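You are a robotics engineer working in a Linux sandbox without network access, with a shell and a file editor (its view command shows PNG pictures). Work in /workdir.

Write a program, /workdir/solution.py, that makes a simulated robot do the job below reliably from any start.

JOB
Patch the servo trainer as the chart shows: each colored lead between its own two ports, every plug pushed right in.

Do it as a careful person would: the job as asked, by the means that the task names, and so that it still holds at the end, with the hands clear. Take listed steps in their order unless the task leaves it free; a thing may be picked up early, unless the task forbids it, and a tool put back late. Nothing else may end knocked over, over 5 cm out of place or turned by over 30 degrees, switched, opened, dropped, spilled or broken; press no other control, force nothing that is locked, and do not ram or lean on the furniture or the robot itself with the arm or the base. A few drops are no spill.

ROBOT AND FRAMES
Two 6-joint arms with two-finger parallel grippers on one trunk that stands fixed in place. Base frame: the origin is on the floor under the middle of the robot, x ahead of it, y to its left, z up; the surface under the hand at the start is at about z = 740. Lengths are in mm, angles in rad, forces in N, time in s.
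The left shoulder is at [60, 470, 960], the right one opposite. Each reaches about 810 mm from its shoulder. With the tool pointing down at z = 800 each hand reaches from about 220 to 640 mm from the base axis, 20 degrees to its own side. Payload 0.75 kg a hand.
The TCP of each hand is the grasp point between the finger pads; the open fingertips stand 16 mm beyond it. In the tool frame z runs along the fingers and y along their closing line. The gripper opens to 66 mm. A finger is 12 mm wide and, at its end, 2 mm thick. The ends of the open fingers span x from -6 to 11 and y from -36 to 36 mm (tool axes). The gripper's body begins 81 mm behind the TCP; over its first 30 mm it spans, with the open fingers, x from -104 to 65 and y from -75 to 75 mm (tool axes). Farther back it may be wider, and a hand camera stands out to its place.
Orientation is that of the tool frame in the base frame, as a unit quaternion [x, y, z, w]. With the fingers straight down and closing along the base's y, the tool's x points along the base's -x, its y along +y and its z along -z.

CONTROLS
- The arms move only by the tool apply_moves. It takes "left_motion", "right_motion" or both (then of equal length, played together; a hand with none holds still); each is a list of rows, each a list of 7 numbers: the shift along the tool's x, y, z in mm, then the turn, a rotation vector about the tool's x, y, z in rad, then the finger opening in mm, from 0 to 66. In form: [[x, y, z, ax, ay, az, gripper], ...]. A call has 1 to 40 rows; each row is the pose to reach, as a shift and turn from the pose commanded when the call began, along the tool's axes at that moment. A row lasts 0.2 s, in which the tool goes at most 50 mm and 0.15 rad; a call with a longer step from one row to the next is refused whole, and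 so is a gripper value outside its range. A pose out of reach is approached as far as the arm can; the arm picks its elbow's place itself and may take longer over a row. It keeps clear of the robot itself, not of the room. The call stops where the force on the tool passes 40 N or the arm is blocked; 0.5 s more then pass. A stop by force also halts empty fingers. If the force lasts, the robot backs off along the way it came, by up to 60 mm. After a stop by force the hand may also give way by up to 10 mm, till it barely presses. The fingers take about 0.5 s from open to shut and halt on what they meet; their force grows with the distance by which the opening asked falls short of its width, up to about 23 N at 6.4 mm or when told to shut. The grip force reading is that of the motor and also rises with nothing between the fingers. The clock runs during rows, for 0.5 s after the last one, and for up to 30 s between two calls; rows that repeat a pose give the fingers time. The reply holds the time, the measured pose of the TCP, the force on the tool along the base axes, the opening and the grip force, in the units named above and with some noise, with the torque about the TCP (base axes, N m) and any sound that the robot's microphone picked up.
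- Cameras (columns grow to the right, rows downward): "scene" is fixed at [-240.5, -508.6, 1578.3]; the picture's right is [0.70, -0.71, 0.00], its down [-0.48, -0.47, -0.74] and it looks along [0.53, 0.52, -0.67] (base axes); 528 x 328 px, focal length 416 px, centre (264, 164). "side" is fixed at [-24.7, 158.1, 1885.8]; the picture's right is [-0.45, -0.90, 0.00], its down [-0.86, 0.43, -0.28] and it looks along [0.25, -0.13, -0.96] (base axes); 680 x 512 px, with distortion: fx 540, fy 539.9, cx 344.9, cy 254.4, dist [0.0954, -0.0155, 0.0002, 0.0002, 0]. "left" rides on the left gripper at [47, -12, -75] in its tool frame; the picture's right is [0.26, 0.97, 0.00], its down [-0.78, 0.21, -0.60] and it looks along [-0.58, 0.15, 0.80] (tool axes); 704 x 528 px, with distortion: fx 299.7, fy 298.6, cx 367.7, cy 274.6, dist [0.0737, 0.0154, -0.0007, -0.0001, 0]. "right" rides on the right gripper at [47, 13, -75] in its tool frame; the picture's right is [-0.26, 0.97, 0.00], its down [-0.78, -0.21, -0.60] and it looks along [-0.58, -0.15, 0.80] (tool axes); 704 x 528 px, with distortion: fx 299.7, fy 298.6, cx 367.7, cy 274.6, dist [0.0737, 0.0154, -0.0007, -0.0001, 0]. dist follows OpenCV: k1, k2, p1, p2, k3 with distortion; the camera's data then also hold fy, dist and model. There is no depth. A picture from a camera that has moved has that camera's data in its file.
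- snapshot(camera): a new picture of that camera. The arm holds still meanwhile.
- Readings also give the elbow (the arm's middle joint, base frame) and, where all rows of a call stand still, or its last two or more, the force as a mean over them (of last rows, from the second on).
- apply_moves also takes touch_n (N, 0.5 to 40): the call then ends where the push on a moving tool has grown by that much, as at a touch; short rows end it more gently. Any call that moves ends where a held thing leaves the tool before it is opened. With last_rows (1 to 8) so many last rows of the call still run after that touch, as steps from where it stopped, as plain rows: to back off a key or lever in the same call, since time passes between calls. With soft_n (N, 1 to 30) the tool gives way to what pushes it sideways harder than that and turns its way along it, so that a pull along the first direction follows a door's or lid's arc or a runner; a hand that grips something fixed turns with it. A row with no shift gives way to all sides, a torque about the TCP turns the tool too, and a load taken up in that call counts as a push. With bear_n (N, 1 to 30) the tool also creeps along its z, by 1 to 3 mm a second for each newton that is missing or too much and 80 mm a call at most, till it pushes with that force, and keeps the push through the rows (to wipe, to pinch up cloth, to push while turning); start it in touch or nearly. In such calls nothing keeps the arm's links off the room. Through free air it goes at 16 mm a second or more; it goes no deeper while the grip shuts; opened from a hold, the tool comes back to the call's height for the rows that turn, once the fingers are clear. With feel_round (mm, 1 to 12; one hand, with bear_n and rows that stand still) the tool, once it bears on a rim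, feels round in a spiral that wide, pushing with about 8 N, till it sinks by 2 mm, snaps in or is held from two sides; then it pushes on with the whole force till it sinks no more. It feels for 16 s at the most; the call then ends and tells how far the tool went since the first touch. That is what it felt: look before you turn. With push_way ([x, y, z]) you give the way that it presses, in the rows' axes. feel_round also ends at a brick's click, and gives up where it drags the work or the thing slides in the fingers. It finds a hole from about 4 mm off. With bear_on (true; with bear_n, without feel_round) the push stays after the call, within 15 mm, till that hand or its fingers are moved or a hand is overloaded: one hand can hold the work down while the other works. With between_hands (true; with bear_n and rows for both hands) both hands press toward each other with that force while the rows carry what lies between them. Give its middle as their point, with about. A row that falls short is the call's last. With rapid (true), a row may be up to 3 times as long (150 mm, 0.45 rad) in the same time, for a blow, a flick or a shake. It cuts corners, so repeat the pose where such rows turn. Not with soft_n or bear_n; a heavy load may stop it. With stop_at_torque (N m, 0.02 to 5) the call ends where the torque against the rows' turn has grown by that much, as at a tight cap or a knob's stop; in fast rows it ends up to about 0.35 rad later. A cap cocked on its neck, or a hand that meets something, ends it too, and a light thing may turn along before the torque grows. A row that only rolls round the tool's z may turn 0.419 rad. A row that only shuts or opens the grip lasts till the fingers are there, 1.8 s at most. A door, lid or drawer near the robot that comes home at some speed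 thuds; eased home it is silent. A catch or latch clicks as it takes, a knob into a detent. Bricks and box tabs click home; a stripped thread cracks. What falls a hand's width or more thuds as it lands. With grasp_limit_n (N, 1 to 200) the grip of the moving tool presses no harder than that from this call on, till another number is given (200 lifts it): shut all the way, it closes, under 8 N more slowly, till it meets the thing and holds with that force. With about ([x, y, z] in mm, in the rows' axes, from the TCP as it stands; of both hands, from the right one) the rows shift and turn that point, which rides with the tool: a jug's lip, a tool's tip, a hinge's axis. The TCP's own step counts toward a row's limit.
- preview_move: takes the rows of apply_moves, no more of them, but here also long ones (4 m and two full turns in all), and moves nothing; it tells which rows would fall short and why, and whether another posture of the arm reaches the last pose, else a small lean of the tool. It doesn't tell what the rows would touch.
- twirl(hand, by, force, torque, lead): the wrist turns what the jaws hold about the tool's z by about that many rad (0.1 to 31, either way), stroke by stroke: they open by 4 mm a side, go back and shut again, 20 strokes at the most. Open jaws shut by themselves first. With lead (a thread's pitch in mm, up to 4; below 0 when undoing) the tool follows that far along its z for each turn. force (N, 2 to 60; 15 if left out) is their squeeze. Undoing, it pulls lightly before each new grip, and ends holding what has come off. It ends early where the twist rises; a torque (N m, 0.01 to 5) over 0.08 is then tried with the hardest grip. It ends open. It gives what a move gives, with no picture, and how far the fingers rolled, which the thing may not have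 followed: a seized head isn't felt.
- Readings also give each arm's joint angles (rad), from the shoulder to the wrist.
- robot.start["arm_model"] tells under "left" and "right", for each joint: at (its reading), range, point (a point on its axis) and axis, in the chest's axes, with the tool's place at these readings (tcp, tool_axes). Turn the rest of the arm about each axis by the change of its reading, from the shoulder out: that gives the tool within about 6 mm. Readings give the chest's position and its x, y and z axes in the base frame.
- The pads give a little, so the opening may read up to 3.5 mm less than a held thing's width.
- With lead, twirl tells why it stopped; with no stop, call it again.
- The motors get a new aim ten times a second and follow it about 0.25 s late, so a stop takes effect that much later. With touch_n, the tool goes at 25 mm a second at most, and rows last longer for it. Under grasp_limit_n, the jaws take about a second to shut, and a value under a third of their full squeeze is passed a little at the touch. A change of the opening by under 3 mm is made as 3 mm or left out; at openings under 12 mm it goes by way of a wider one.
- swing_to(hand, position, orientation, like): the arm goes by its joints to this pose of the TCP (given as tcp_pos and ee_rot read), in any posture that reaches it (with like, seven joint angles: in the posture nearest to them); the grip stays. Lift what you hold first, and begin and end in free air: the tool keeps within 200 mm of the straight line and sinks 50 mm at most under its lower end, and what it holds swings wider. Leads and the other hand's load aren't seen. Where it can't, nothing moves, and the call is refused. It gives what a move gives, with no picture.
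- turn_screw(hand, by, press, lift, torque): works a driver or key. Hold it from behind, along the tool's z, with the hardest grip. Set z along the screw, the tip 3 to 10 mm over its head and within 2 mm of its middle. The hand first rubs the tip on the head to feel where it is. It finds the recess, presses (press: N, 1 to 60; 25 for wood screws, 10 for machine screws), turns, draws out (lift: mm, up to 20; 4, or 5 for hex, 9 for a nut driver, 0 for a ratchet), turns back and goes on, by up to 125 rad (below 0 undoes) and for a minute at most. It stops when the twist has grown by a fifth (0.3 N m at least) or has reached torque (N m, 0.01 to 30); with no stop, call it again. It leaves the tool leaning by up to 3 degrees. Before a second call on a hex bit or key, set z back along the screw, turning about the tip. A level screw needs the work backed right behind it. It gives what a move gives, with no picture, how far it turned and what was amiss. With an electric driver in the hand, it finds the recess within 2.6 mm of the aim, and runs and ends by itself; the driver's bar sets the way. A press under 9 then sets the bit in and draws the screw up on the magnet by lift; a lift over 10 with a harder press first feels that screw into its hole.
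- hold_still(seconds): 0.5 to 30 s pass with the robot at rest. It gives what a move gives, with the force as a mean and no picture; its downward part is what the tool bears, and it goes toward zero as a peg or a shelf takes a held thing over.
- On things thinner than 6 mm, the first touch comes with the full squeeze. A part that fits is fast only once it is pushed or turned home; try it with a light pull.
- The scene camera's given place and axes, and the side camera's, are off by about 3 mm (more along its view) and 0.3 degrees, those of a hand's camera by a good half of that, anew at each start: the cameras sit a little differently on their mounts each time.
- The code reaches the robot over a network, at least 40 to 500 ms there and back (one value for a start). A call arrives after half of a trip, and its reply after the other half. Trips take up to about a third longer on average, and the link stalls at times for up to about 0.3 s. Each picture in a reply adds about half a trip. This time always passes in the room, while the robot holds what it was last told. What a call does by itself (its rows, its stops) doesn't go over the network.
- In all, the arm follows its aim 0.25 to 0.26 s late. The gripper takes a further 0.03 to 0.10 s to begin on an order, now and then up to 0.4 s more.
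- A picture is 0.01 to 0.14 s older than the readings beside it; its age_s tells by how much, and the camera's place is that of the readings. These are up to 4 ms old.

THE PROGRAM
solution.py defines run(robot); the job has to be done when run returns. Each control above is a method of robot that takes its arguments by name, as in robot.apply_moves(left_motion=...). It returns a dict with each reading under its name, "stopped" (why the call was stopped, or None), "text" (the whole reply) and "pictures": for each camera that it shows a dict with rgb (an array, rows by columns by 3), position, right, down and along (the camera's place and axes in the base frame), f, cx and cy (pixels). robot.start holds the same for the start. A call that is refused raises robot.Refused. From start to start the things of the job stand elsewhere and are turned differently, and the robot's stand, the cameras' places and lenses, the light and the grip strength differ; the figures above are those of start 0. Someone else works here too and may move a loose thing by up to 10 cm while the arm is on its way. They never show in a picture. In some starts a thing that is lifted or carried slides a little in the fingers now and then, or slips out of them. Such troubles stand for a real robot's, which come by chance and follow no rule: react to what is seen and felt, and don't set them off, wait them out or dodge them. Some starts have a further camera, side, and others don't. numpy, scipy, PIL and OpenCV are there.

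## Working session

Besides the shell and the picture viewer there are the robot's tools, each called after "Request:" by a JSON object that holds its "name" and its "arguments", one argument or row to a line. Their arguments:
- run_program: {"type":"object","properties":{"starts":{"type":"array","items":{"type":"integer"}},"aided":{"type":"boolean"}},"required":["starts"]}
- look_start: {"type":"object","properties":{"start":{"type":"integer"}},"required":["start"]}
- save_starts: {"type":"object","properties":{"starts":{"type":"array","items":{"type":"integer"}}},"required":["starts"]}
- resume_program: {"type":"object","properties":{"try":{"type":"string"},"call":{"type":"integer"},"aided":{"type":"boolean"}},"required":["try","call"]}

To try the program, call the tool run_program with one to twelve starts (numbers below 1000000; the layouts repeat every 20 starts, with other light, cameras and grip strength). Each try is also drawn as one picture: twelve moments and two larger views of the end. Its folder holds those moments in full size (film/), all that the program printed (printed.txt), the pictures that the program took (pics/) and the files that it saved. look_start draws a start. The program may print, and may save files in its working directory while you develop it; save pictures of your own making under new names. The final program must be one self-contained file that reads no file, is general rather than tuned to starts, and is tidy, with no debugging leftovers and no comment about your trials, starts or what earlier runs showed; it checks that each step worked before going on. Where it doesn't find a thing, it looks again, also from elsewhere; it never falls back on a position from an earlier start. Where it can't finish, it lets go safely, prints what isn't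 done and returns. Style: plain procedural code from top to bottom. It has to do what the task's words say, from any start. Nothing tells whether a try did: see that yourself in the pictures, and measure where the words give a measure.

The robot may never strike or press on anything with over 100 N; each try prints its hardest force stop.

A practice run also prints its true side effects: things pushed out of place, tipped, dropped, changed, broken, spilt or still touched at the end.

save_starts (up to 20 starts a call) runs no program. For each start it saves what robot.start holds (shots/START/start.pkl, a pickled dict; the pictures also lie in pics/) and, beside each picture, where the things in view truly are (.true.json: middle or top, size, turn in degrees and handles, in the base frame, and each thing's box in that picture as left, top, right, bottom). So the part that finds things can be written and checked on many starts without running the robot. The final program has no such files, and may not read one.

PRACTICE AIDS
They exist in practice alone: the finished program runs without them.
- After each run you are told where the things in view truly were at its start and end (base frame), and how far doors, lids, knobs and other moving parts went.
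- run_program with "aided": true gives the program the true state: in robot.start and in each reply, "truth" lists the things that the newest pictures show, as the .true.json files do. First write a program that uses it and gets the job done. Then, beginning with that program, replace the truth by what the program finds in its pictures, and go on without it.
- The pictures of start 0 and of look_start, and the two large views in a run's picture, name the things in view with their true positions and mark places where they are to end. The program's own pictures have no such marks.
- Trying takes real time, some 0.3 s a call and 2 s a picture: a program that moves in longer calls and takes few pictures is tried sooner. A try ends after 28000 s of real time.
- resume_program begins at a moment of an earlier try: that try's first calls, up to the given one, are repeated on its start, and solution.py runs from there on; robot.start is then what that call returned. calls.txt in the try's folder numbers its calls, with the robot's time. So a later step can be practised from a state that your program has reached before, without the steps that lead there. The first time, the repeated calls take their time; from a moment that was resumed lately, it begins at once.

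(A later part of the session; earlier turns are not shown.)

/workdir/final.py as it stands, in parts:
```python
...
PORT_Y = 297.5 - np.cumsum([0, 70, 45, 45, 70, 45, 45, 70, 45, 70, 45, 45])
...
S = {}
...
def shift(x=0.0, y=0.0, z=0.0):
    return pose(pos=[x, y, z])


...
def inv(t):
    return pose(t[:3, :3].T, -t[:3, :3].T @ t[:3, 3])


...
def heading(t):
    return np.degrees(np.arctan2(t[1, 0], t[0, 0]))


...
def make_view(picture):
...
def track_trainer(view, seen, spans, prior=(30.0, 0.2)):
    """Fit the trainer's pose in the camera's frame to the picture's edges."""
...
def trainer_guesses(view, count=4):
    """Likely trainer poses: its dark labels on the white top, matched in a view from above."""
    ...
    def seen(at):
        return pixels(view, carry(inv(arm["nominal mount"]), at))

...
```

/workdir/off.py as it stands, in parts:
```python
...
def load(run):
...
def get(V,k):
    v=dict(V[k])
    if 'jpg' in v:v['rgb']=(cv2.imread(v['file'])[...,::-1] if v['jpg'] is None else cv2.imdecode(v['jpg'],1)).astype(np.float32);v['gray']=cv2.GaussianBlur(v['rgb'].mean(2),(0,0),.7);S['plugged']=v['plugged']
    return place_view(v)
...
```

```bash
cd /workdir; cat src/c_trainer.py
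```

```text
# ---------------------------------------------------------------- the trainer

def local(t):
    return inv(S["trainer"]) @ t


def trainer_edges():
    """Points on the printed edges, with the way from dark to light and the face's normal."""
    front, top = [-1, 0, 0], [0, 0, 1]
    rows = []
    for y in PORT_Y:
        for angle in np.arange(16) * np.pi / 8:
            out = np.array([0, np.cos(angle), np.sin(angle)])
            rows.append([np.array([0, y, PORT_Z]) + RING_R * out, -out, front])
    for first, last in MODULES:
        high, low = PORT_Y[first] + PANEL_HALF, PORT_Y[last] - PANEL_HALF
        for y in np.linspace(low + 6, high - 6, int((high - low) / 8)):
            rows.append([[0, y, PANEL_Z[1]], [0, 0, 1], front])
            rows.append([[0, y, PANEL_Z[0]], [0, 0, -1], front])
            rows.append([[LABEL_X[0], y, BOX_SIZE[2]], [-1, 0, 0], top])
            rows.append([[LABEL_X[1], y, BOX_SIZE[2]], [1, 0, 0], top])
        for y, way in ((high, 1), (low, -1)):
            if abs(y) < PORT_Y[0]:
                for u in np.linspace(0.1, 0.9, 14):
                    rows.append([[0, y, PANEL_Z[0] + u * np.ptp(PANEL_Z)], [0, way, 0], front])
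                    rows.append([[LABEL_X[0] + u * np.ptp(LABEL_X), y, BOX_SIZE[2]], [0, way, 0], top])
    return np.array(rows, float).transpose(1, 0, 2)


EDGES, EDGE_WAYS, EDGE_FACES = trainer_edges()


def edges_in_view(view, seen):
    """Pixels, normals and visibility of the edges, for the trainer's pose in the camera's frame."""
    points = carry(seen, EDGES)
    rot = seen[:3, :3].T
    uv = pixels(view, points)
    along = pixels(view, points + 0.1 * np.cross(EDGE_FACES, EDGE_WAYS) @ rot) - uv
    across = pixels(view, points + 0.1 * EDGE_WAYS @ rot) - uv
    normals = np.c_[-along[:, 1], along[:, 0]]
    normals *= (np.sign((normals * across).sum(1)) / (np.linalg.norm(normals, axis=1) + 1e-9))[:, None]
    facing = ((EDGE_FACES @ rot) * points).sum(1) < -0.3 * np.linalg.norm(points, axis=1)
    clear = sample(view["clear"], uv, 0.0) > 0.99 if "clear" in view else np.isfinite(sample(view["gray"], uv))
    return uv, normals, facing & clear & (points[:, 2] > 20)


def track_trainer(view, seen, spans, prior=(30.0, 0.2)):
    """Fit the trainer's pose in the camera's frame to the picture's edges."""
    weights = 1.0 / np.repeat(prior, 3)
    first = seen
    for span in spans:
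        uv, normals, visible = edges_in_view(view, seen)
        offset, peak, level, ok = edge_search(view["gray"], uv, normals, span)
        ok &= visible & (peak > 0.08 * level) & (peak > 2.5)
        if ok.sum() < 12:
            return {"seen": seen, "hits": 0, "share": 0.0}
        target, normals, points = (uv + offset[:, None] * normals)[ok], normals[ok], EDGES[ok]
        for _ in range(4):
            at = carry(seen, points)
            here = pixels(view, at)
            miss = ((here - target) * normals).sum(1)
            slope = np.stack([((pixels(view, at + 0.01 * e) - here) * normals).sum(1) * 100 for e in np.eye(3)], 1)
            jac = np.c_[slope, np.cross(at, slope)]
            trust = 1 / (1 + (miss * 6 / span) ** 2) / 0.3
            info = jac.T @ (jac * trust[:, None])
            step = np.linalg.solve(info + np.diag(weights ** 2),
                                   -jac.T @ (miss * trust) - weights ** 2 * untwist(seen @ inv(first)))
            seen = twist(step) @ seen
    hits = int((np.abs(miss) < 0.7).sum())
    return {"seen": seen, "hits": hits, "share": hits / visible.sum(), "info": info}


def trainer_guesses(view, count=4):
    """Likely trainer poses: its dark labels on the white top, matched in a view from above."""
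    scale = 3.0
    xs, ys = np.meshgrid(np.arange(-21, 87, scale), np.arange(-348, 349, scale), indexing="ij")
    template = ((xs > 0) & (np.abs(ys) < BOX_SIZE[1])).astype(np.float32)
    template[(xs <= 0) | (np.abs(ys) >= BOX_SIZE[1])] = 0.5
    for first, last in MODULES:
        template[(xs > LABEL_X[0]) & (xs < LABEL_X[1]) & (ys < PORT_Y[first] + PANEL_HALF)
                 & (ys > PORT_Y[last] - PANEL_HALF)] = 0.0
    template = cv2.GaussianBlur(template, (0, 0), 0.8)
    template -= cv2.GaussianBlur(template, (0, 0), 3.0)
    gx, gy = np.meshgrid(np.arange(300, 850, scale), np.arange(-650, 750, scale), indexing="ij")
    grid = np.stack([gx, gy, np.full_like(gx, TABLE_Z + BOX_SIZE[2])], -1)
    found = []
    for yaw in np.arange(-20, 20.1, 1.0):
        frame = shift(550, 0, 0) @ turn("z", yaw) @ shift(-550, 0, 0)
        flat = np.log(sample(view["gray"], project(view, carry(frame, grid)), 60.0) + 20)
        flat = np.clip(flat - cv2.GaussianBlur(flat, (0, 0), 3.0), -0.3, 0.3)
        match = cv2.matchTemplate(flat, template, cv2.TM_CCORR)
        for _ in range(2):
            i, j = np.unravel_index(match.argmax(), match.shape)
            found.append((match[i, j], frame @ shift(gx[i, j] - xs[0, 0], gy[i, j] - ys[0, 0], TABLE_Z)))
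            match[max(i - 5, 0):i + 6, max(j - 10, 0):j + 11] = -np.inf
    guesses = []
    for _, guess in sorted(found, key=lambda item: -item[0]):
        if all(np.linalg.norm(guess[:3, 3] - known[:3, 3]) > 25 for known in guesses):
            guesses.append(guess)
    return guesses[:count]


def sight_trainer(view, trainer, doubt):
    """Fit the trainer in a hand's picture; the hand may be turned by up to doubt from where it seems."""
    expected = inv(view["pose"]) @ trainer
    if doubt < 0.02:
        return track_trainer(view, expected, (4, 3, 2, 2), (3.0, 0.02))
    _, normals, visible = edges_in_view(view, expected)
    soft = np.log(cv2.GaussianBlur(view["gray"], (0, 0), 2.5) + 15)
    slopes = np.dstack(np.gradient(soft)[::-1])
    steps = np.arange(-doubt, doubt + 1e-6, 0.016)
    turns = np.stack(np.meshgrid(steps, steps, steps[::2]), -1).reshape(-1, 3)
    fits = []
    for pivot in carry(inv(S[view["hand"]]["mount"]), [(0, 0, 0), (0, 0, -S[view["hand"]]["hand"])]):
        points = carry(expected, EDGES[visible][::2]) - pivot
        moved = points @ Rotation.from_rotvec(turns).as_matrix().transpose(0, 2, 1) + pivot
        rise = (sample(slopes, pixels(view, moved), 0.0) * normals[visible][::2]).sum(-1)
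        score = np.clip(rise, -0.04, 0.04).sum(1)
        for _ in range(8):
            best = turns[score.argmax()]
            score[np.abs(turns - best).max(1) < 0.02] = -np.inf
            seen = pose(pos=pivot) @ twist(np.r_[0, 0, 0, best]) @ pose(pos=-pivot) @ expected
            fits.append(track_trainer(view, seen, (8, 6, 6, 4, 3, 2, 2), (12.0, 0.05)))
    return max(fits, key=lambda fit: fit["hits"])


def add_sight(view, fit):
    if fit["hits"] < 60 or fit["share"] < 0.55:
        return False
    spread = 3 * np.linalg.inv(fit["info"] + np.eye(6) * 1e-4) + np.diag(np.repeat([0.25, 0.001], 3) ** 2)
    S["sights"].append({"hand": view["hand"], "q": view["q"], "seen": fit["seen"],
                        "weight": np.linalg.cholesky(np.linalg.inv(spread)).T})
    return True


def calibrate():
    """Fit the trainer's place and each arm's joint and tool errors to all sights of the trainer."""
    arm_spread = [0.012, 0.008, 0.008, 0.04, 0.04, 0.04, 3, 3, 3, 0.01, 0.01, 0.04]
    spread = np.r_[1e3, 1e3, 1.0, 1.0, arm_spread, arm_spread]

    def placed(x):
        return pose(about_z(x[3]), [x[0], x[1], TABLE_Z + x[2]])

    def misses(x):
        out = []
        for sight in S["sights"]:
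            hand = sight["hand"]
            camera = true_pose(hand, sight["q"], x[4:16] if hand == "left" else x[16:]) @ S[hand]["mount"]
            miss = sight["weight"] @ untwist(inv(camera) @ placed(x) @ inv(sight["seen"]))
            out.append(miss / (1 + miss @ miss / 40) ** 0.35)
        return np.r_[np.ravel(out), x / spread]

    trainer = S["trainer"]
    x = np.r_[trainer[:3, 3] - [0, 0, TABLE_Z], np.radians(heading(trainer)), S["left"]["errors"], S["right"]["errors"]]
    x = least_squares(misses, x, x_scale=np.minimum(spread, 5), max_nfev=12).x
    S["trainer"], S["left"]["errors"], S["right"]["errors"] = placed(x), x[4:16], x[16:]
```

```bash
cd /workdir; cat src/a_base.py; cat off.py; cat mk.sh final.sh
```

```text
"""Patch the servo trainer as its chart shows.

Lengths are in mm, angles in rad unless a name says degrees. A pose is a 4 x 4 matrix.
The trainer's frame has its origin on the table under the middle of the row of ports,
x into the ports and z up. A plug's frame has its origin in the middle of its body and
x along its pin.
"""
import itertools

import cv2
import numpy as np
from scipy import ndimage
from scipy.optimize import least_squares
from scipy.sparse.csgraph import dijkstra
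from scipy.spatial.transform import Rotation

HANDS = ("left", "right")
OTHER = {"left": "right", "right": "left"}
SIDE = {"left": 1.0, "right": -1.0}
JOINTS = [0, 1, 3, 4, 5, 6]
TABLE_Z = 740.0

PORT_Y = 297.5 - np.cumsum([0, 70, 45, 45, 70, 45, 45, 70, 45, 70, 45, 45])
MODULES = ((0, 0), (1, 3), (4, 6), (7, 8), (9, 11))
PORT_Z = 47.0
RING_R = 8.6
PANEL_HALF = 31.05
PANEL_Z = (4.2, 80.7)
LABEL_X = (4.95, 54.5)
BOX_SIZE = (100.0, 331.0, 85.2)

S = {}


# ---------------------------------------------------------------- geometry

def pose(rot=None, pos=None):
    out = np.eye(4)
    if rot is not None:
        out[:3, :3] = rot
    if pos is not None:
        out[:3, 3] = pos
    return out


def shift(x=0.0, y=0.0, z=0.0):
    return pose(pos=[x, y, z])


def turn(axis, degrees):
    return pose(Rotation.from_euler(axis, degrees, degrees=True).as_matrix())


def twist(v):
    return pose(Rotation.from_rotvec(v[3:6]).as_matrix(), v[:3])


def untwist(t):
    return np.r_[t[:3, 3], Rotation.from_matrix(t[:3, :3]).as_rotvec()]


def inv(t):
    return pose(t[:3, :3].T, -t[:3, :3].T @ t[:3, 3])


def carry(t, points):
    return np.asarray(points, float) @ t[:3, :3].T + t[:3, 3]


def blend(a, b, u):
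    rot = Rotation.from_matrix(a[:3, :3].T @ b[:3, :3]).as_rotvec()
    return pose(a[:3, :3] @ Rotation.from_rotvec(u * rot).as_matrix(), a[:3, 3] + u * (b[:3, 3] - a[:3, 3]))


def apart(a, b):
    return np.linalg.norm(a[:3, 3] - b[:3, 3])


def heading(t):
    return np.degrees(np.arctan2(t[1, 0], t[0, 0]))


def levelled(t):
    return pose(pos=t[:3, 3]) @ turn("z", heading(t))


def wrap(degrees):
    return (degrees + 180.0) % 360.0 - 180.0


def tool_at(pos, yaw=0.0, tilt=0.0, roll=0.0):
    """The tool over pos, facing yaw, its fingers tilted forward from straight down."""
    return pose(pos=pos) @ turn("z", yaw) @ turn("x", roll) @ turn("y", 180.0 - tilt)


# ---------------------------------------------------------------- cameras

def make_view(picture):
    axes = np.array([picture["right"], picture["down"], picture["along"]], float).T
    rgb = np.asarray(picture["rgb"]).astype(np.float32)
    return {"rgb": rgb, "gray": cv2.GaussianBlur(rgb.mean(2), (0, 0), 0.7),
            "pose": pose(Rotation.from_matrix(axes).as_matrix(), picture["position"]),
            "f": np.array([picture["f"], picture.get("fy", picture["f"])], float),
            "c": np.array([picture["cx"], picture["cy"]], float),
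            "dist": np.array(picture.get("dist", np.zeros(5)), float)}


def pixels(view, cam_points):
    """Pixels of points given in the camera's frame; far outside for those not in front."""
    depth = np.maximum(cam_points[..., 2], 1e-3)
    x = np.clip(cam_points[..., 0] / depth, -2.0, 2.0)
    y = np.clip(cam_points[..., 1] / depth, -2.0, 2.0)
    k1, k2, p1, p2, k3 = view["dist"]
    r = x * x + y * y
    gain = np.maximum(1 + r * (k1 + r * (k2 + r * k3)), 0.7)
    u = x * gain + 2 * p1 * x * y + p2 * (r + 2 * x * x)
    v = y * gain + 2 * p2 * x * y + p1 * (r + 2 * y * y)
    return np.stack([u, v], -1) * view["f"] + view["c"]


def project(view, points):
    return pixels(view, carry(inv(view["pose"]), points))


def cam_rays(view, uv):
    matrix = np.array([[view["f"][0], 0, view["c"][0]], [0, view["f"][1], view["c"][1]], [0, 0, 1]])
    flat = cv2.undistortPoints(np.asarray(uv, float).reshape(-1, 1, 2), matrix, view["dist"]).reshape(-1, 2)
    return np.c_[flat, np.ones(len(flat))]


def sample(image, uv, outside=np.nan):
    uv = np.asarray(uv, np.float32)
    flat = uv.reshape(-1, 2)
    count = len(flat)
    flat = np.pad(flat, ((0, 1024 - count % 1024), (0, 0))).reshape(-1, 1024, 2)
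    got = cv2.remap(image, flat, None, cv2.INTER_LINEAR, borderValue=(outside,) * 4)
    return got.reshape((-1,) + image.shape[2:])[:count].reshape(uv.shape[:-1] + image.shape[2:])


def edge_search(image, uv, normals, span):
    """The steepest rise of image along each normal: offset, steepness, level and validity."""
    steps = np.arange(-span - 0.5, span + 0.6, 0.5)
    profile = sample(image, uv[:, None] + steps[None, :, None] * normals[:, None])
    ok = np.isfinite(profile).all(1)
    profile = np.nan_to_num(profile)
    slope = profile[:, 2:] - profile[:, :-2]
    rows = np.arange(len(uv))
    best = np.clip(slope.argmax(1), 1, slope.shape[1] - 2)
    before, peak, after = slope[rows, best - 1], slope[rows, best], slope[rows, best + 1]
    offset = steps[1:-1][best] + 0.25 * (before - after) / np.minimum(before - 2 * peak + after, -1e-6)
    return offset, peak, profile[rows, best + 1], ok & (peak >= before) & (peak >= after)

import pickle,time,glob,json,sys
exec(''.join(open(f).read() for f in sorted(glob.glob('src/[a-k]_*.py'))))
from lib0 import mont
np.set_printoptions(suppress=True,linewidth=200,precision=1)
def say(*a):print(*a)
def load(run):
    LOG,V,S0=pickle.load(open(glob.glob(f'runs/{run}*/log.pkl')[0],'rb'))
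    S.clear();S.update(S0)
    fs=sorted([f for f in glob.glob(glob.glob(f'runs/{run}*/log.pkl')[0][:-7]+'pics/*.png') if 'left' in f or 'right' in f],key=lambda f:int(f.split('/')[-1].split('_')[0]))
    for v,f in zip(V[::-1],fs[::-1]): v['file']=f
    for v in V:
        if 'jpg' in v:continue
        v['rgb']=v['rgb'].astype(np.float32);v['gray']=cv2.GaussianBlur(v['rgb'].mean(2),(0,0),.7)
    return LOG,V
def repose(v):
    v['pose']=true_pose(v['hand'],v['q'])@S[v['hand']]['mount'];return v
def u8(a,g=1): return np.clip(255*(np.maximum(np.nan_to_num(a),0)/255.)**g,0,255).astype(np.uint8)
def save(name,im): cv2.imwrite('v/'+name+'.png',np.ascontiguousarray(im[:,:,::-1]))
def plane(v,T,xr,yr,s,g=1,grid=10):
    X,Y=np.meshgrid(np.arange(*xr,s),np.arange(*yr,s));im=u8(sample(v['rgb'],project(v,carry(T,np.stack([X,Y,X*0],-1))),0.),g).copy()
    if grid:
        for x in range(int(np.ceil(xr[0]/grid))*grid,int(xr[1]),grid):
            c=int(round((x-xr[0])/s));im[::4,c]=(255,0,255) if x else (255,0,0);cv2.putText(im,str(x),(c+1,9),0,.33,(0,0,255),1)
        for y in range(int(np.ceil(yr[0]/grid))*grid,int(yr[1]),grid):
            c=int(round((y-yr[0])/s));im[c,::4]=(255,0,255) if y else (255,0,0);cv2.putText(im,str(y),(0,c-1),0,.33,(0,0,255),1)
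    return im

def get(V,k):
    v=dict(V[k])
    if 'jpg' in v:v['rgb']=(cv2.imread(v['file'])[...,::-1] if v['jpg'] is None else cv2.imdecode(v['jpg'],1)).astype(np.float32);v['gray']=cv2.GaussianBlur(v['rgb'].mean(2),(0,0),.7);S['plugged']=v['plugged']
    return place_view(v)
def where(p):T=local(p);return f"({T[0,3]:.0f},{T[1,3]:.0f},{T[2,3]:.1f},{heading(T):.0f})"
def brief(f): return f"h{f['hits']} s{f['share']:.2f} e{f['ends']} r{f['rear']} p{f['pin']} t{f['tip']}"
#!/bin/bash
cd /workdir; cat src/[a-k]_*.py src/dev.py $1 > solution.py; python3 -m py_compile solution.py && wc -l solution.py
#!/bin/bash
cd /workdir; cat src/[a-k]_*.py | grep -v '#D$' | sed 's/ as refusal:/:/' | cat -s > /dev/null
python3 - <<'P'
import glob,re
s=''.join(open(f).read() for f in sorted(glob.glob('/workdir/src/[a-k]_*.py')))
s='\n'.join(l for l in s.split('\n') if not l.rstrip().endswith('#D')).replace(' as refusal:',':')
s=re.sub(r'\n+(# -{20,} .*)\n+',r'\n\n\n\1\n\n',s)
s=re.sub(r'\n{4,}','\n\n\n',s).rstrip()+'\n'
open('/workdir/final.py','w').write(s)
P
python3 lint.py final.py; wc -l final.py
```

```bash
cd /workdir; cat t72.py; ls shots; ls shots/0; ls runs/026_start136/pics | head -12; cat runs/026_start136/pics/000_scene.json; ls runs; df -h . | tail -1
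```

```text
exec(open('off.py').read())
L=pickle.load(open('trainers.pkl','rb')) if 0 else None
for s in range(int(sys.argv[1]),20,2):
    st=pickle.load(open(f'shots/{s}/start.pkl','rb'));P=st['pictures']
    tj=[t for t in json.load(open(f'shots/{s}/pics/000_scene.true.json')) if 'trainer' in t['name']] if 0 else None
    views={n:make_view(p) for n,p in P.items()};fixed=[v for n,v in views.items() if n in('scene','side')]
    gs=[(sum(track_trainer(v,inv(v['pose'])@g,(5,3,2,2),(8.,.008))['hits'] for v in fixed),n,g) for n in views if n in('scene','side') for g in trainer_guesses(views[n])]
    gs.sort(key=lambda g:-g[0]);T=gs[0][2]
    hs={n:sorted([(track_trainer(views[n],inv(views[n]['pose'])@g,(8,6,4,3,2,2),(12.,.05))['hits'],round(apart(g,T))) for g in trainer_guesses(views[n])])[::-1][:3] for n in HANDS}
    print(s,T[:2,3],[(h,n[:2],round(apart(g,T))) for h,n,g in gs[:5]],hs,flush=True)
0
1
10
11
12
13
14
15
16
17
18
19
2
3
4
5
6
7
8
9
pics
start.pkl
000_left.json
000_left.png
000_right.json
000_right.png
000_scene.json
000_scene.png
000_side.json
000_side.png
003_scene.json
003_scene.png
004_side.json
004_side.png
{"position": [92.2, -971.8, 1731.2], "right": [0.9611, -0.2763, 0.0], "down": [-0.1889, -0.6574, -0.7295], "along": [0.2015, 0.7011, -0.684], "f": 450.6, "cx": 264.0, "cy": 164.0, "age_s": 0.054}002_start0
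003_start0
003_start7
004_start3
005_start3
006_start3
007_start3
008_start3
009_start3
010_start3
011_start5
012_start20
012_start24
012_start27
012_start29
012_start32
012_start36
013_start23
014_start21
014_start23
014_start24
014_start32
015_start23
016_start23
017_start41
017_start44
017_start46
017_start47
018_start41
019_start46
020_start60
020_start61
020_start62
020_start65
020_start66
020_start67
020_start69
020_start72
020_start73
020_start74
020_start75
020_start76
021_start67
022_start67
023_start101
023_start103
023_start104
023_start108
023_start110
023_start111
023_start113
023_start114
023_start116
023_start117
023_start118
023_start119
024_start119
025_start111
026_start121
026_start123
026_start124
026_start128
026_start130
026_start131
026_start133
026_start134
026_start136
026_start137
026_start138
026_start139
/dev/vda        252G  8.2G   73G  11% /
```

```bash
cd /workdir; python3 - <<'P'
import cv2,numpy as np
d='runs/026_start136/pics/'
ims=[cv2.imread(d+n+'.png') for n in ('000_scene','000_side','003_scene','004_side')]
ims=[cv2.resize(i,(680,int(i.shape[0]*680/i.shape[1]))) for i in ims]
ims=[np.pad(i,((0,512-i.shape[0]),(0,0),(0,0))) for i in ims]
cv2.imwrite('v/a.png',np.vstack([np.hstack(ims[:2]),np.hstack(ims[2:])]))
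P
```

```text
(no output)
```

View /workdir/v/a.png

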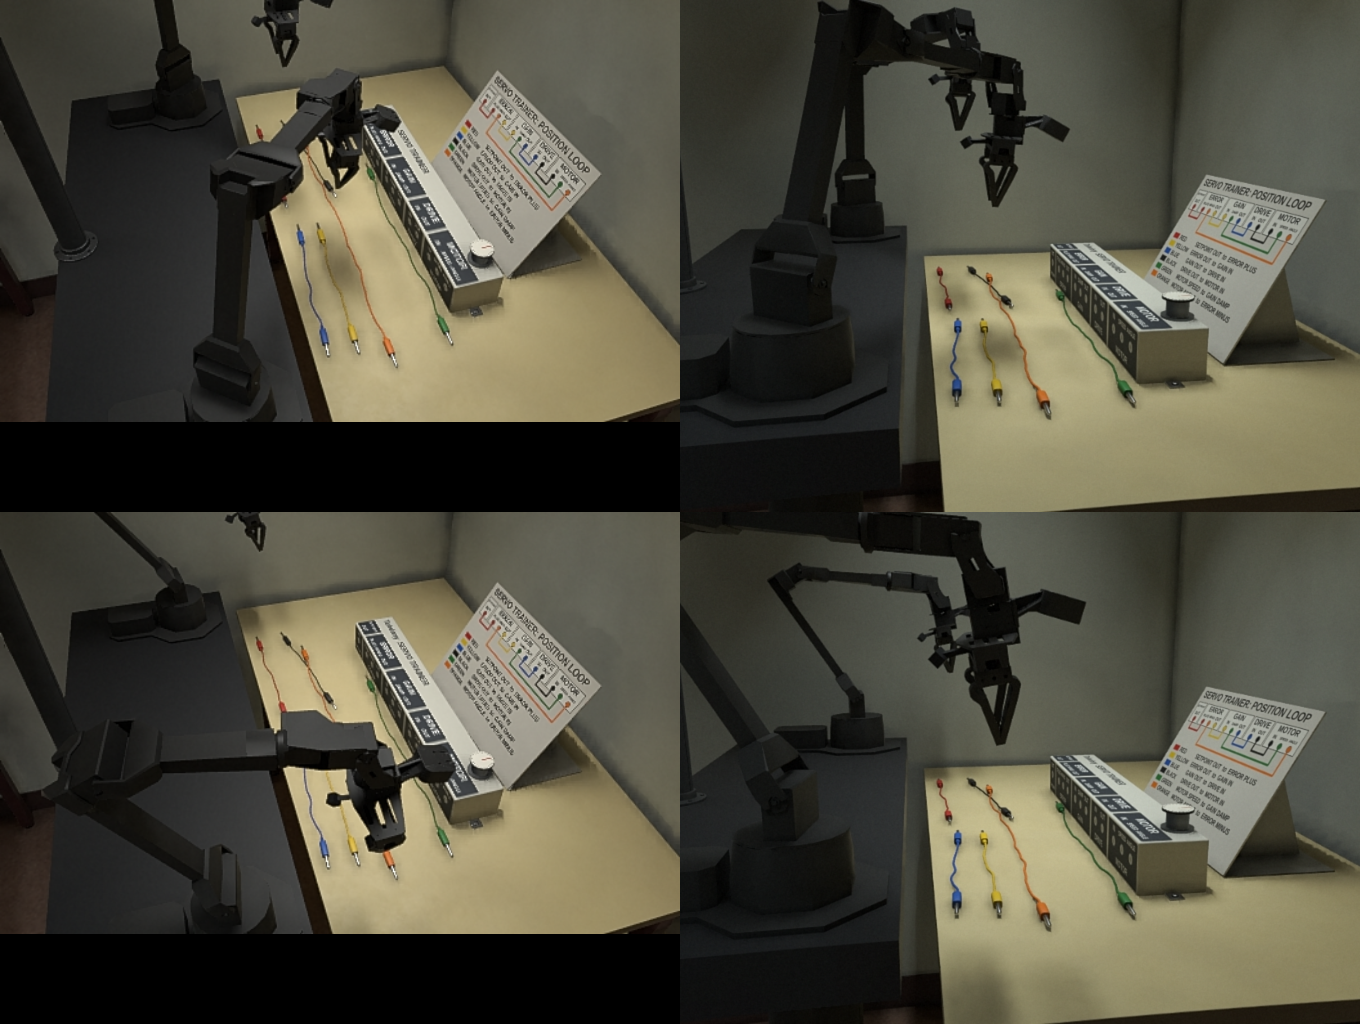

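```bash
cd /workdir; cat > t90.py <<'P'
exec(open('off.py').read())
def fixed(run):
    out=[]
    for f in sorted(glob.glob(f'runs/{run}/pics/00*_s*.png')):
        p=json.load(open(f[:-3]+'json'));p['rgb']=cv2.imread(f)[...,::-1];out.append(make_view(p))
    return out
if __name__=='__main__':
    views=fixed('026_start136')
    def hits(g): return [track_trainer(v,inv(v['pose'])@g,(5,3,2,2),(8.,.008))['hits'] for v in views]
    for v in views:
        for g in trainer_guesses(v): print(g[:2,3],round(heading(g),1),hits(g))
        print()
    print(hits(shift(470,10,740)),hits(shift(520,10,740)))
P
python3 t90.py; head -30 runs/026_start136/log.txt; cat src/b_arm.py
```

```text
[516.  10.] 0.0 [449, 0, 425, 0]
[ 516. -149.] 0.0 [410, 55, 362, 57]
[546.7  13.2] -3.0 [111, 0, 93, 0]
[475.3   0.5] 12.0 [165, 33, 106, 30]

[513.  -8.] 0.0 [449, 23, 421, 23]
[513. -44.] 0.0 [332, 24, 294, 24]
[ 512.9 -164.7] 1.0 [428, 98, 382, 97]
[ 447.9 -145.5] -2.0 [69, 14, 69, 12]

[516.  13.] 0.0 [448, 0, 423, 0]
[516. 172.] 0.0 [208, 0, 257, 0]
[ 510.8 -147.7] -2.0 [361, 42, 302, 42]
[ 340.4 -224.1] -11.0 [5, 0, 38, 0]

[513.  -8.] 0.0 [449, 23, 421, 23]
[513. -44.] 0.0 [332, 24, 294, 24]
[ 512.9 -164.7] 1.0 [428, 98, 382, 97]
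[447.2 -79.5] -2.0 [72, 15, 48, 18]

[72, 0, 146, 0] [455, 23, 429, 23]
[4 v-1] trainer guess [ 512.9 -164.7  740. ]
[7 v0] left sight 424 0.72
[9 v1] left sight 354 0.65
[11 v2] left sight 106 0.93
[13 v3] left sight 210 0.92
[15 v4] left sight 199 0.96
[17 v5] left sight 135 0.92
[19 v6] left sight 58 0.98
[21 v7] left sight 271 0.94
[23 v8] left sight 100 0.95
[23 v8] left [ 519.6 -158.6  741. ] [ 0.  -0.2  0.1  2.7 -1.7  0.1  0.3  0.4  0.5 -0.4 -0.2 -0.1]
[27 v9] right sight 404 0.62
[29 v10] right sight 327 0.74
[31 v11] right sight 105 0.48
[33 v12] right sight 211 0.64
[35 v13] right sight 227 0.68
[37 v14] right sight 125 0.65
[39 v15] right sight 113 0.4
[41 v16] right sight 292 0.68
[43 v17] right sight 144 0.39
[43 v17] right [ 523.1 -154.5  742.3] [-2.2 -0.1 -0.1  4.2  0.8 -0.4  1.7 -1.7 -1.3  0.1 -0.6 -0.4]
[69 v28] travel failed -31.69127029259687
[71 v28] travel failed -33.43677844691251
[83 v33] travel failed -14.1549353258888
[85 v33] travel failed -14.213792246142589
[88 v34] search done; missing set()
[88 v34] TUG green [-19.5 241. ] [-188.2  -67.5] [-149.3  198.1] left (0, 5, 20, 180) 16.7
[88 v34] travel failed -15.80176589026847
[92 v35] cord offset [1.5 0. ]
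[97 v35] pinched 2.9 [-0.9  2.1 -1.7] [-8.   5.9  6.6]

# ---------------------------------------------------------------- the arms

STIFFNESS = np.array([150e3, 200e3, 260e3, 65e3, 190e3, 30e3])


def about_z(angle):
    c, s = np.cos(angle), np.sin(angle)
    return np.array([[c, -s, 0], [s, c, 0], [0, 0, 1]])


def about_y(angle):
    c, s = np.cos(angle), np.sin(angle)
    return np.array([[c, 0, s], [0, 1, 0], [-s, 0, c]])


def set_up_arm(hand, start):
    model = start["arm_model"][hand]
    points = np.array(model["point"], float)[JOINTS]
    at = np.array(model["at"], float)[JOINTS]
    way = np.sign(model["axis"][0][2])
    read = read_pose(hand, start)
    S[hand] = {"shoulder": points[1] + start["chest position"],
               "signs": np.array([way, 1, 1, way, 1, way]),
               "upper": (about_z(way * at[0]) @ about_y(at[1])).T @ (points[2] - points[1]) * [1, 0, 1],
               "fore": np.linalg.norm(points[4] - points[2]),
               "hand": np.linalg.norm(model["tcp"] - points[4]),
               "range": np.array(model["range"], float)[JOINTS],
               "mount": inv(read) @ make_view(start["pictures"][hand])["pose"],
               "errors": np.zeros(12), "aim": read, "way": np.zeros(6), "grip": 66.0}
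    S[hand]["nominal mount"] = S[hand]["mount"]


def read_pose(hand, reply):
    return pose(Rotation.from_quat(reply[hand + "_ee_rot"]).as_matrix(), reply[hand + "_tcp_pos"])


def arm_chain(hand, q):
    """The tool's pose by the motors' readings q, with each joint's axis and a point on it."""
    arm = S[hand]
    a = q * arm["signs"]
    upper = about_z(a[0]) @ about_y(a[1])
    fore = upper @ about_y(a[2]) @ about_z(a[3])
    rot = fore @ about_y(a[4]) @ about_z(a[5])
    elbow = arm["shoulder"] + upper @ arm["upper"]
    wrist = elbow + fore[:, 2] * arm["fore"]
    axes = np.array([[0, 0, 1], upper[:, 1], upper[:, 1], fore[:, 2], fore[:, 1], rot[:, 2]]) * arm["signs"][:, None]
    points = np.array([arm["shoulder"], arm["shoulder"], elbow, wrist, wrist, wrist])
    return pose(rot, wrist + rot[:, 2] * arm["hand"]), axes, points


def motor_pose(hand, q):
    return arm_chain(hand, q)[0]


def motor_joints(hand, tool):
    """The elbow-up posture that gives this pose by the motors' readings, or None."""
    arm = S[hand]
    reach = tool[:3, 3] - tool[:3, 2] * arm["hand"] - arm["shoulder"]
    upper, span = np.linalg.norm(arm["upper"]), np.linalg.norm(reach)
    bend = (span ** 2 - upper ** 2 - arm["fore"] ** 2) / (2 * upper * arm["fore"])
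    if abs(bend) > 1:
        return None
    bend, kink = np.arccos(bend), np.arctan2(arm["upper"][0], arm["upper"][2])
    base = np.arctan2(reach[1], reach[0])
    lean = np.arccos(reach[2] / span) - np.arctan2(arm["fore"] * np.sin(bend), upper + arm["fore"] * np.cos(bend))
    rest = (about_z(base) @ about_y(lean + bend)).T @ tool[:3, :3]
    return arm["signs"] * [base, lean - kink, bend + kink, np.arctan2(rest[1, 2], rest[0, 2]),
                           np.arccos(np.clip(rest[2, 2], -1, 1)), np.arctan2(rest[2, 1], -rest[2, 0])]


def true_pose(hand, q, errors=None):
    errors = S[hand]["errors"] if errors is None else errors
    return motor_pose(hand, q + errors[:6]) @ twist(errors[6:])


def joints_for(hand, tool):
    errors = S[hand]["errors"]
    q = motor_joints(hand, tool @ inv(twist(errors[6:])))
    return None if q is None else q - errors[:6]


def hand_pose(hand):
    return true_pose(hand, S[hand]["q"])


def posture(hand, tool):
    """The joints for this true pose if they keep off their limits and singular postures, else None."""
    q = joints_for(hand, tool)
    low, high = S[hand]["range"].T
    if q is None or (q < low + 0.08).any() or (q > high - 0.08).any() or q[2] < 0.75 or abs(q[3]) > 2.0 or q[4] < 0.3:
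        return None
    return q


def strain(q):
    """How awkward a posture is: stretched, with a straight wrist, or rolled to the limit."""
    return 6 * max(1.25 - q[2], 0) + 8 * max(0.55 - q[4], 0) + 4 * max(abs(q[5]) - 2.7, 0)


def jacobian(hand, q):
    tool, axes, points = arm_chain(hand, q)
    return np.cross(axes, tool[:3, 3] - points).T


def take_readings(reply):
    for hand in HANDS:
        arm = S[hand]
        coarse = np.array(reply[hand + "_joint angles"], float)[JOINTS]
        fine = motor_joints(hand, read_pose(hand, reply))
        arm["q"] = fine if fine is not None and np.abs(fine - coarse).max() < 0.01 else coarse
        arm["force"] = np.array(reply[hand + "_ft_force"], float)
        arm["opening"] = reply[hand + "_opening"]
    S["heard"] = str(reply.get("heard", ""))
    return reply


def drag(hand, q, way):
    """How far each motor's aim has to lead its joint to move it this way against friction and weight."""
    tool, _, points = arm_chain(hand, q)
    shoulder_arm, elbow_arm = np.linalg.norm((0.7 * points[3] + 0.3 * tool[:3, 3] - points[1:3])[:, :2], axis=1)
    low = -np.array([0.001, 0.018 + 5.4e-5 * shoulder_arm, 0.002 + 4e-5 * elbow_arm, 0.004, 0.004, 0.003])
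    high = np.array([0.001, -0.003, 0.003, 0.004, 0.004, 0.003])
    return (high + low) / 2 + way * (high - low) / 2


def swing(hand, q):
    """Go by the joints; this also makes the motors' aim known."""
    arm = S[hand]
    aim = motor_pose(hand, q + drag(hand, q, 0))
    like = np.zeros(7)
    like[JOINTS] = q
    try:
        reply = S["robot"].swing_to(hand=hand, position=aim[:3, 3].tolist(), like=like.tolist(),
                                    orientation=Rotation.from_matrix(aim[:3, :3]).as_quat().tolist())
    except S["robot"].Refused as refusal:
        say("swing refused", refusal)  #D
        return False
    take_readings(reply)
    arm["way"], arm["aim"] = np.zeros(6), motor_pose(hand, arm["q"]) if reply["stopped"] else aim
    S["aim known"] = None if reply["stopped"] else hand
    return not reply["stopped"]


def play(hand, aims, grip):
    """Send the motors' aims, a pose for each row; False if the arm was stopped or fell short."""
    arm = S[hand]
    for first in range(0, len(aims), 40):
        back, part = inv(arm["aim"]), aims[first:first + 40]
        rows = [untwist(back @ aim).tolist() + [float(grip)] for aim in part]
        try:
            reply = take_readings(S["robot"].apply_moves(**{hand + "_motion": rows}))
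        except S["robot"].Refused as refusal:
            say("rows refused", refusal)  #D
            return False
        arm["aim"], arm["grip"] = part[-1], grip
        if reply["stopped"] or "short" in reply["text"]:
            arm["aim"], S["aim known"] = motor_pose(hand, arm["q"]), None
            return False
    return True


def follow(hand, postures, grip=None, rest=1, push=(0, 0, 0), origin=None):
    """Lead the joints through these postures, each motor's aim ahead by its drag and by the push wanted."""
    arm = S[hand]
    if any(q is None for q in postures):
        say("follow: out of reach")  #D
        return False
    if S["aim known"] != hand:
        swing(hand, arm["q"])
    aims, before = [], arm["q"] if origin is None else origin
    for q in postures:
        moving = np.abs(q - before) > 7e-4
        arm["way"], before = np.where(moving, np.sign(q - before), arm["way"]), np.where(moving, q, before)
        aim = motor_pose(hand, q + drag(hand, q, arm["way"]) + jacobian(hand, q).T @ push / STIFFNESS)
        aims += line(aims[-1] if aims else arm["aim"], aim, 48, 0.14)
    return play(hand, aims + aims[-1:] * rest, arm["grip"] if grip is None else grip)


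def line(start, goal, step, angle=0.1):
    change = untwist(inv(start) @ goal)
    count = int(max(np.linalg.norm(change[:3]) / step, np.linalg.norm(change[3:]) / angle)) + 1
    return [blend(start, goal, (k + 1) / count) for k in range(count)]


def go(hand, goal, step=10, **options):
    """Move the tool straight to a true pose nearby."""
    return follow(hand, [joints_for(hand, tool) for tool in line(hand_pose(hand), goal, step)], **options)


def steer(hand, goals, step=8):
    """Move through true poses, each time making up for the miss at the one before; the lead it took, or None."""
    lead = np.zeros(3)
    for goal in goals:
        if not go(hand, pose(pos=lead) @ goal, step):
            return None
        lead = np.clip(lead + 0.7 * (goal[:3, 3] - hand_pose(hand)[:3, 3]), -2.5, 2.5)
    return lead


def relax(hand):
    """Stop pushing: each motor aims at the place where its joint is."""
    S[hand]["way"] = np.zeros(6)
    follow(hand, [S[hand]["q"]])


def set_grip(hand, opening):
    if S["aim known"] != hand:
        swing(hand, S[hand]["q"])
    play(hand, [S[hand]["aim"]] * 4, opening)
    return S[hand]["opening"]


def look(hand):
    """A picture of the hand's camera, placed where that camera truly is."""
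    arm = S[hand]
    view = make_view(S["robot"].snapshot(camera=hand)["pictures"][hand])
    q = motor_joints(hand, view["pose"] @ inv(arm["nominal mount"]))
    if q is not None and np.abs(q - arm["q"]).max() < 0.1:
        arm["q"] = q
    view.update(hand=hand, q=arm["q"], opening=arm["opening"])
    return place_view(view)


def place_view(view):
    view["pose"] = true_pose(view["hand"], view["q"]) @ S[view["hand"]]["mount"]
    view["clear"] = clear_of_fingers(view)
    return view
```

```bash
cd /workdir; cat src/d_hand.py src/k_main.py src/dev.py
```

```text
# ---------------------------------------------------------------- the fingers

FINGER_BLADE = [(7, 0, 16), (7, 2, 16), (-3, 0, 16), (-3, 2, 16), (12.7, 14, -12), (12, 2.7, -12), (16, 26, -35),
                (16, 5, -35), (-22, 26, -35), (-21.5, 5, -35), (-31, 7, -58), (-31, 30, -58), (16, 30, -58)]
FINGER_ROOT = [(16, 5, -35), (16, 26, -35), (24, 6, -44), (24, 29, -44), (28, 7, -54), (28, 30, -54), (27, 7, -63),
               (27, 30, -63), (18, 7, -80), (18, 30, -80), (-26, 7, -80), (-26, 30, -80), (-31, 7, -58), (-31, 30, -58)]
FINGER_EDGES = (((-2.7, -0.15, 16), (-21.3, 5.1, -35), (-1, -1, 0)), ((6.9, 1.95, 16), (12.75, 13.75, -12), (1, 1, 0)))


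def on_finger(points, side, opening):
    return (np.array(points, float) + [0, opening / 2, 0]) * [1, side, 1]


def find_fingers(views):
    """Correct the camera's place on the hand by the outline of the fingers in its pictures."""
    arm, view = S[views[0]["hand"]], views[0]
    brightest = np.max([each["gray"] for each in views], axis=0)
    opening = np.mean([each["opening"] for each in views])
    points, ways, outs = [], [], []
    for side in (-1, 1):
        for tip, root, out in FINGER_EDGES:
            tip, root = on_finger([tip, root], side, opening)
            for u in np.linspace(0.1, 0.95, 14):
                points.append(tip + u * (root - tip))
                ways.append(0.01 * (root - tip))
                outs.append(np.array(out) * [0.1, 0.1 * side, 0])
    points = np.array(points)

    def seen(at):
        return pixels(view, carry(inv(arm["nominal mount"]), at))

    along = seen(points + ways) - seen(points)
    normals = np.c_[-along[:, 1], along[:, 0]] / np.linalg.norm(along, axis=1)[:, None]
    normals *= np.sign(((seen(points + outs) - seen(points)) * normals).sum(1))[:, None]
    off = np.zeros(3)
    for span in (22, 12, 6, 3, 2):
        offset, peak, _, ok = edge_search(brightest, seen(points + off), normals, span)
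        ok &= peak > 5
        target = seen(points + off) + offset[:, None] * normals
        off = least_squares(lambda x: np.r_[((seen(points + x) - target) * normals).sum(1)[ok], x * 0.05],
                            off, loss="cauchy", f_scale=span / 5).x
    if ok.sum() >= 30:
        arm["mount"] = pose(pos=-off) @ arm["nominal mount"]


def clear_of_fingers(view):
    """1 where the picture is not hidden by the hand's own fingers."""
    clear = np.ones(view["gray"].shape, np.float32)
    steps = np.linspace(0, 1, 8)[:, None]
    for side in (-1, 1):
        for part in (FINGER_BLADE, FINGER_ROOT):
            corners = carry(inv(S[view["hand"]]["mount"]), on_finger(part, side, view["opening"]))
            points = (corners[:, None, None] * steps + corners[None, :, None] * (1 - steps)).reshape(-1, 3)
            outline = cv2.convexHull(pixels(view, points[points[:, 2] > 3]).round().astype(np.int32))
            cv2.fillConvexPoly(clear, outline, 0.0)
    return cv2.erode(clear, np.ones((3, 3), np.uint8))



# ---------------------------------------------------------------- the job

def forget_lead(color):
    S["lying"] = [plug for plug in S["lying"] if plug["color"] != color]
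    S["cords"][color][:], S["phantoms"][color] = 0, []
    S["sought"].discard(color)


def do_job(job):
    """Take one plug to its port, or to a better place, and look at what that changed."""
    color, port = job["plug"]["color"], job["port"]
    place = local(job["plug"]["pose"])[:2, 3]
    say("JOB", color, where(job["plug"]["pose"]), "->", port, job["hand"], job["grasp"]["name"], round(job["cost"], 1), job["direct"], job["aside"], job["lane"])  #D
    if not hover(job):
        S["setbacks"].append(color)
        S["tried"].append((color, job["grasp"]["name"]))
        return place
    hand = job["hand"]
    if not pick_up(job):
        say("pick failed")  #D
        S["setbacks"].append(color)
        S["tried"].append((color, job["grasp"]["name"]))
        let_go(hand)
    elif job["direct"] and not job["aside"] and plug_in(job):
        S["plugged"][port] = color
        let_go(hand)
        if port not in S["snapped"]:
            press_home(port)
        place = job.get("end", (-130, PORT_Y[port]))
    else:
        S["setbacks"] += [color] * (job["direct"] and not job["aside"])
        S["tried"].append((color, job["grasp"]["name"]))
        place = lay_down(job)
    forget_lead(color)
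    return place


def found_in_port(color):
    """Whether a plug that is missing from the table sits in one of its ports."""
    for port in free_ports(color):
        S["plugged"][port] = color
        press_home(port)
        if port in S["plugged"]:
            return True
    return False


def check_all():
    """Look along the ports and push in whatever is not right in; again after any push."""
    for _ in range(3):
        view, pushes, S["home"] = None, len(S["pushes"]), set()
        for port in sorted(S["plugged"]):
            if view and is_home(port, seated_depth(view, socket_in(view, port), S["plugged"][port])):
                S["home"].add(port)
            else:
                view = press_home(port)
        if len(S["pushes"]) == pushes:
            break


def patch():
    """Plug in all that can be reached, check it, and search again while something is left to do."""
    for _ in range(3):
        for _ in range(40):
            job = next_job()
            plan = next_tug(job is None)
            if plan:
                if not (plan["lost"] and found_in_port(plan["color"])):
                    tug(plan)
                forget_lead(plan["color"])
                place = plan["end"]
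            elif job:
                place = do_job(job)
            else:
                break
            if len(S["plugged"]) < len(PORT_Y):
                note_table(look_at((place[0], place[1], 0), 330))
                search_table(place)
        check_all()
        if len(S["home"]) == len(PORT_Y):
            return
        S["sought"] = set()
        search_table((-130, 0), everywhere=len(S["plugged"]) < len(PORT_Y))


def run(robot):
    S.update({"robot": robot, "aim known": None, "plugged": {}, "snapped": set(), "home": set(), "lying": [],
              "sought": set(), "tried": [], "setbacks": [], "pushes": [],
              "tugs": {color: [] for color in COLORS}, "phantoms": {color: [] for color in COLORS},
              "cords": {color: np.zeros(MAP_X.shape, np.float32) for color in COLORS}})
    S["robot"] = wrap_robot(robot)  #D
    if not get_bearings(robot.start):
        print("Not done: the trainer was not found, so nothing is patched.")
        return
    S["wiring"] = read_chart()
    if S["wiring"]:
        search_table((-230, 400), everywhere=True)
        patch()
    for hand in HANDS:
        park(hand)
    if not S["wiring"]:
        print("Not done: the chart could not be read, so nothing is patched.")
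        return
    undone = [f"{color} in port {port + 1}" for color in COLORS for port in S["wiring"][color] if port not in S["home"]]
    print("Not done: " + ", ".join(undone) + "." if undone else "All twelve plugs are right in.")

import pickle,time as _time
np.set_printoptions(suppress=True,linewidth=200,precision=1)
LOG=[];CAP=1650
class Cap(Exception): pass
_f=open('log.txt','w')
def say(*a):
    print(f"[{S.get('calls',0)} v{len(VIEWS)-1}]",*a,file=_f);_f.flush()
def wrap_robot(robot):
    class W: pass
    w=W();w.Refused=robot.Refused;w.start=robot.start
    def mk(n):
        def f(**k):
            if S.get('calls',0)>CAP: raise Cap()
            r=getattr(robot,n)(**k);S['calls']=S.get('calls',0)+1;S['t']=r.get('time',S.get('t',0))
            LOG.append((n,k,{a:b for a,b in r.items() if a!='pictures'}))
            if 'thud' in str(r.get('heard','')): say('THUD',r['heard'])
            if r.get('stopped') or 'short' in r['text']: say('STOP',r['stopped'],[l for l in r['text'].split('\n') if not l.startswith(('left_','right_','chest','time','left j','right j','stop'))])
            return r
        return f
    for n in ('apply_moves','snapshot','swing_to','hold_still','preview_move'): setattr(w,n,mk(n))
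    return w
VIEWS=[]
_look=look
def look(hand):
    v=_look(hand);VIEWS.append({**{k:x for k,x in v.items() if k not in('rgb','gray','clear')},'jpg':None,'call':S['calls'],'held':S[hand].get('held'),'plugged':dict(S['plugged'])});say('look',len(VIEWS)-1,hand[0]) if False else None;return v
_check_grip=check_grip
def true_plug(color,near):
    t=[x for x in LOG[-1][2].get('truth',[]) if x['name']==color+' plug']
    return min(t,key=lambda x:np.linalg.norm(np.array(x['centre'])-near)) if t else None
def check_grip(view,color,*a):
    ok=_check_grip(view,color,*a);hand=view['hand'];P=true_pose(hand,view['q'])@S[hand]['held'];c=carry(P,[10,0,0])
    t=true_plug(color,c)
    if t:
        tr=S['trainer'][:3,3];F=shift(470 if tr[0]<495 else 520,round((tr[1]-10)/50)*50+10,740);L=local(P)
        say('   TRUTH centre est-true',carry(L,[10,0,0])-carry(inv(F),t['centre']),'true',carry(inv(F),t['centre']),'tilt',t.get('tilt'),'yaw',t.get('yaw'),t.get('foot_top_z'),'est pitch',round(np.degrees(np.arcsin(L[2,0])),1),'head',round(heading(L),1))
    return ok
def dump():
    pickle.dump((LOG,VIEWS,state()),open('log.pkl','wb'))
def resume(robot,path):
    S.update(pickle.load(open('/workdir/runs/'+path+'/log.pkl','rb'))[2]);S['robot']=wrap_robot(robot)
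def extra(r): return [l for l in r['text'].split('\n') if not l.startswith(('left_','right_','chest','time','left j','right j'))]

def state(): return {**{k:v for k,v in S.items() if k!='robot'},'lying':[{**p,'view':None} for p in S['lying']]}
def where(p):T=local(p);return f"({T[0,3]:.0f},{T[1,3]:.0f},{T[2,3]:.1f},{heading(T):.0f})"
def brief(f): return f"h{f['hits']} s{f['share']:.2f} e{f['ends']} r{f['rear']} p{f['pin']} t{f['tip']}"
STATES={}
_next_job=next_job
def next_job():
    import copy;st=state();st['cords']={c:(m*255).astype(np.uint8) for c,m in st['cords'].items()};STATES[S['calls']]=zlib.compress(pickle.dumps(st),1);return _next_job()
import zlib
_run=run
def run(robot):
    try: _run(robot)
    except Cap: say('CAP')
    finally: dump();pickle.dump(STATES,open('states.pkl','wb'));say('END',S.get('t'),sorted(S['home']),'cpu',round(_time.process_time()),'MB',__import__('resource').getrusage(0).ru_maxrss//1000)
def resume(robot,path,call):
    S.update(pickle.loads(zlib.decompress(pickle.load(open('/workdir/runs/'+path+'/states.pkl','rb'))[call])));S['robot']=wrap_robot(robot)
    S['cords']={c:m.astype(np.float32)/255 for c,m in S['cords'].items()};S.setdefault('tugs',{c:[] for c in COLORS});S['calls']=call
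```

```bash
cd /workdir; cat > t91.py <<'P'
exec(open('off.py').read())
SH=np.unique(np.subtract.outer(PORT_Y,PORT_Y));print(len(SH))
for run in sys.argv[1:]:
    LOG,V=load(run);t=time.time()
    pairs=[]
    for s in S['sights'][:18]:
        for k in range(20):
            if k<len(V) and np.abs(V[k]['q']-s['q']).max()<1e-9 and V[k]['hand']==s['hand']:
                pairs.append((get(V,k),s['seen']));break
    for name,sel in (('L',[p for p in pairs if p[0]['hand']=='left']),('all',pairs)):
        h={y:sum(track_trainer(v,seen@shift(0,y,0),(4,3,2,2),(3.,.02))['hits'] for v,seen in sel) for y in SH}
        print(run,name,len(sel),[(int(y),h[y]) for y in sorted(h,key=lambda y:-h[y])[:4]],round(time.time()-t),flush=True)
P
python3 t91.py 026_start136 026_start121 026_start137
```

```text
41
026_start136 L 8 [(160, 2630), (320, 2166), (0, 1777), (435, 1718)] 2
026_start136 all 14 [(160, 4634), (0, 3337), (320, 3282), (275, 2860)] 5
026_start121 L 9 [(0, 2532), (160, 1999), (-160, 1813), (115, 1639)] 2
026_start121 all 18 [(0, 4696), (-160, 3527), (-115, 3074), (160, 2975)] 6
026_start137 L 9 [(0, 2503), (160, 2091), (-160, 1683), (275, 1656)] 2
026_start137 all 18 [(0, 4890), (-160, 3549), (160, 3249), (-115, 3041)] 6
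```

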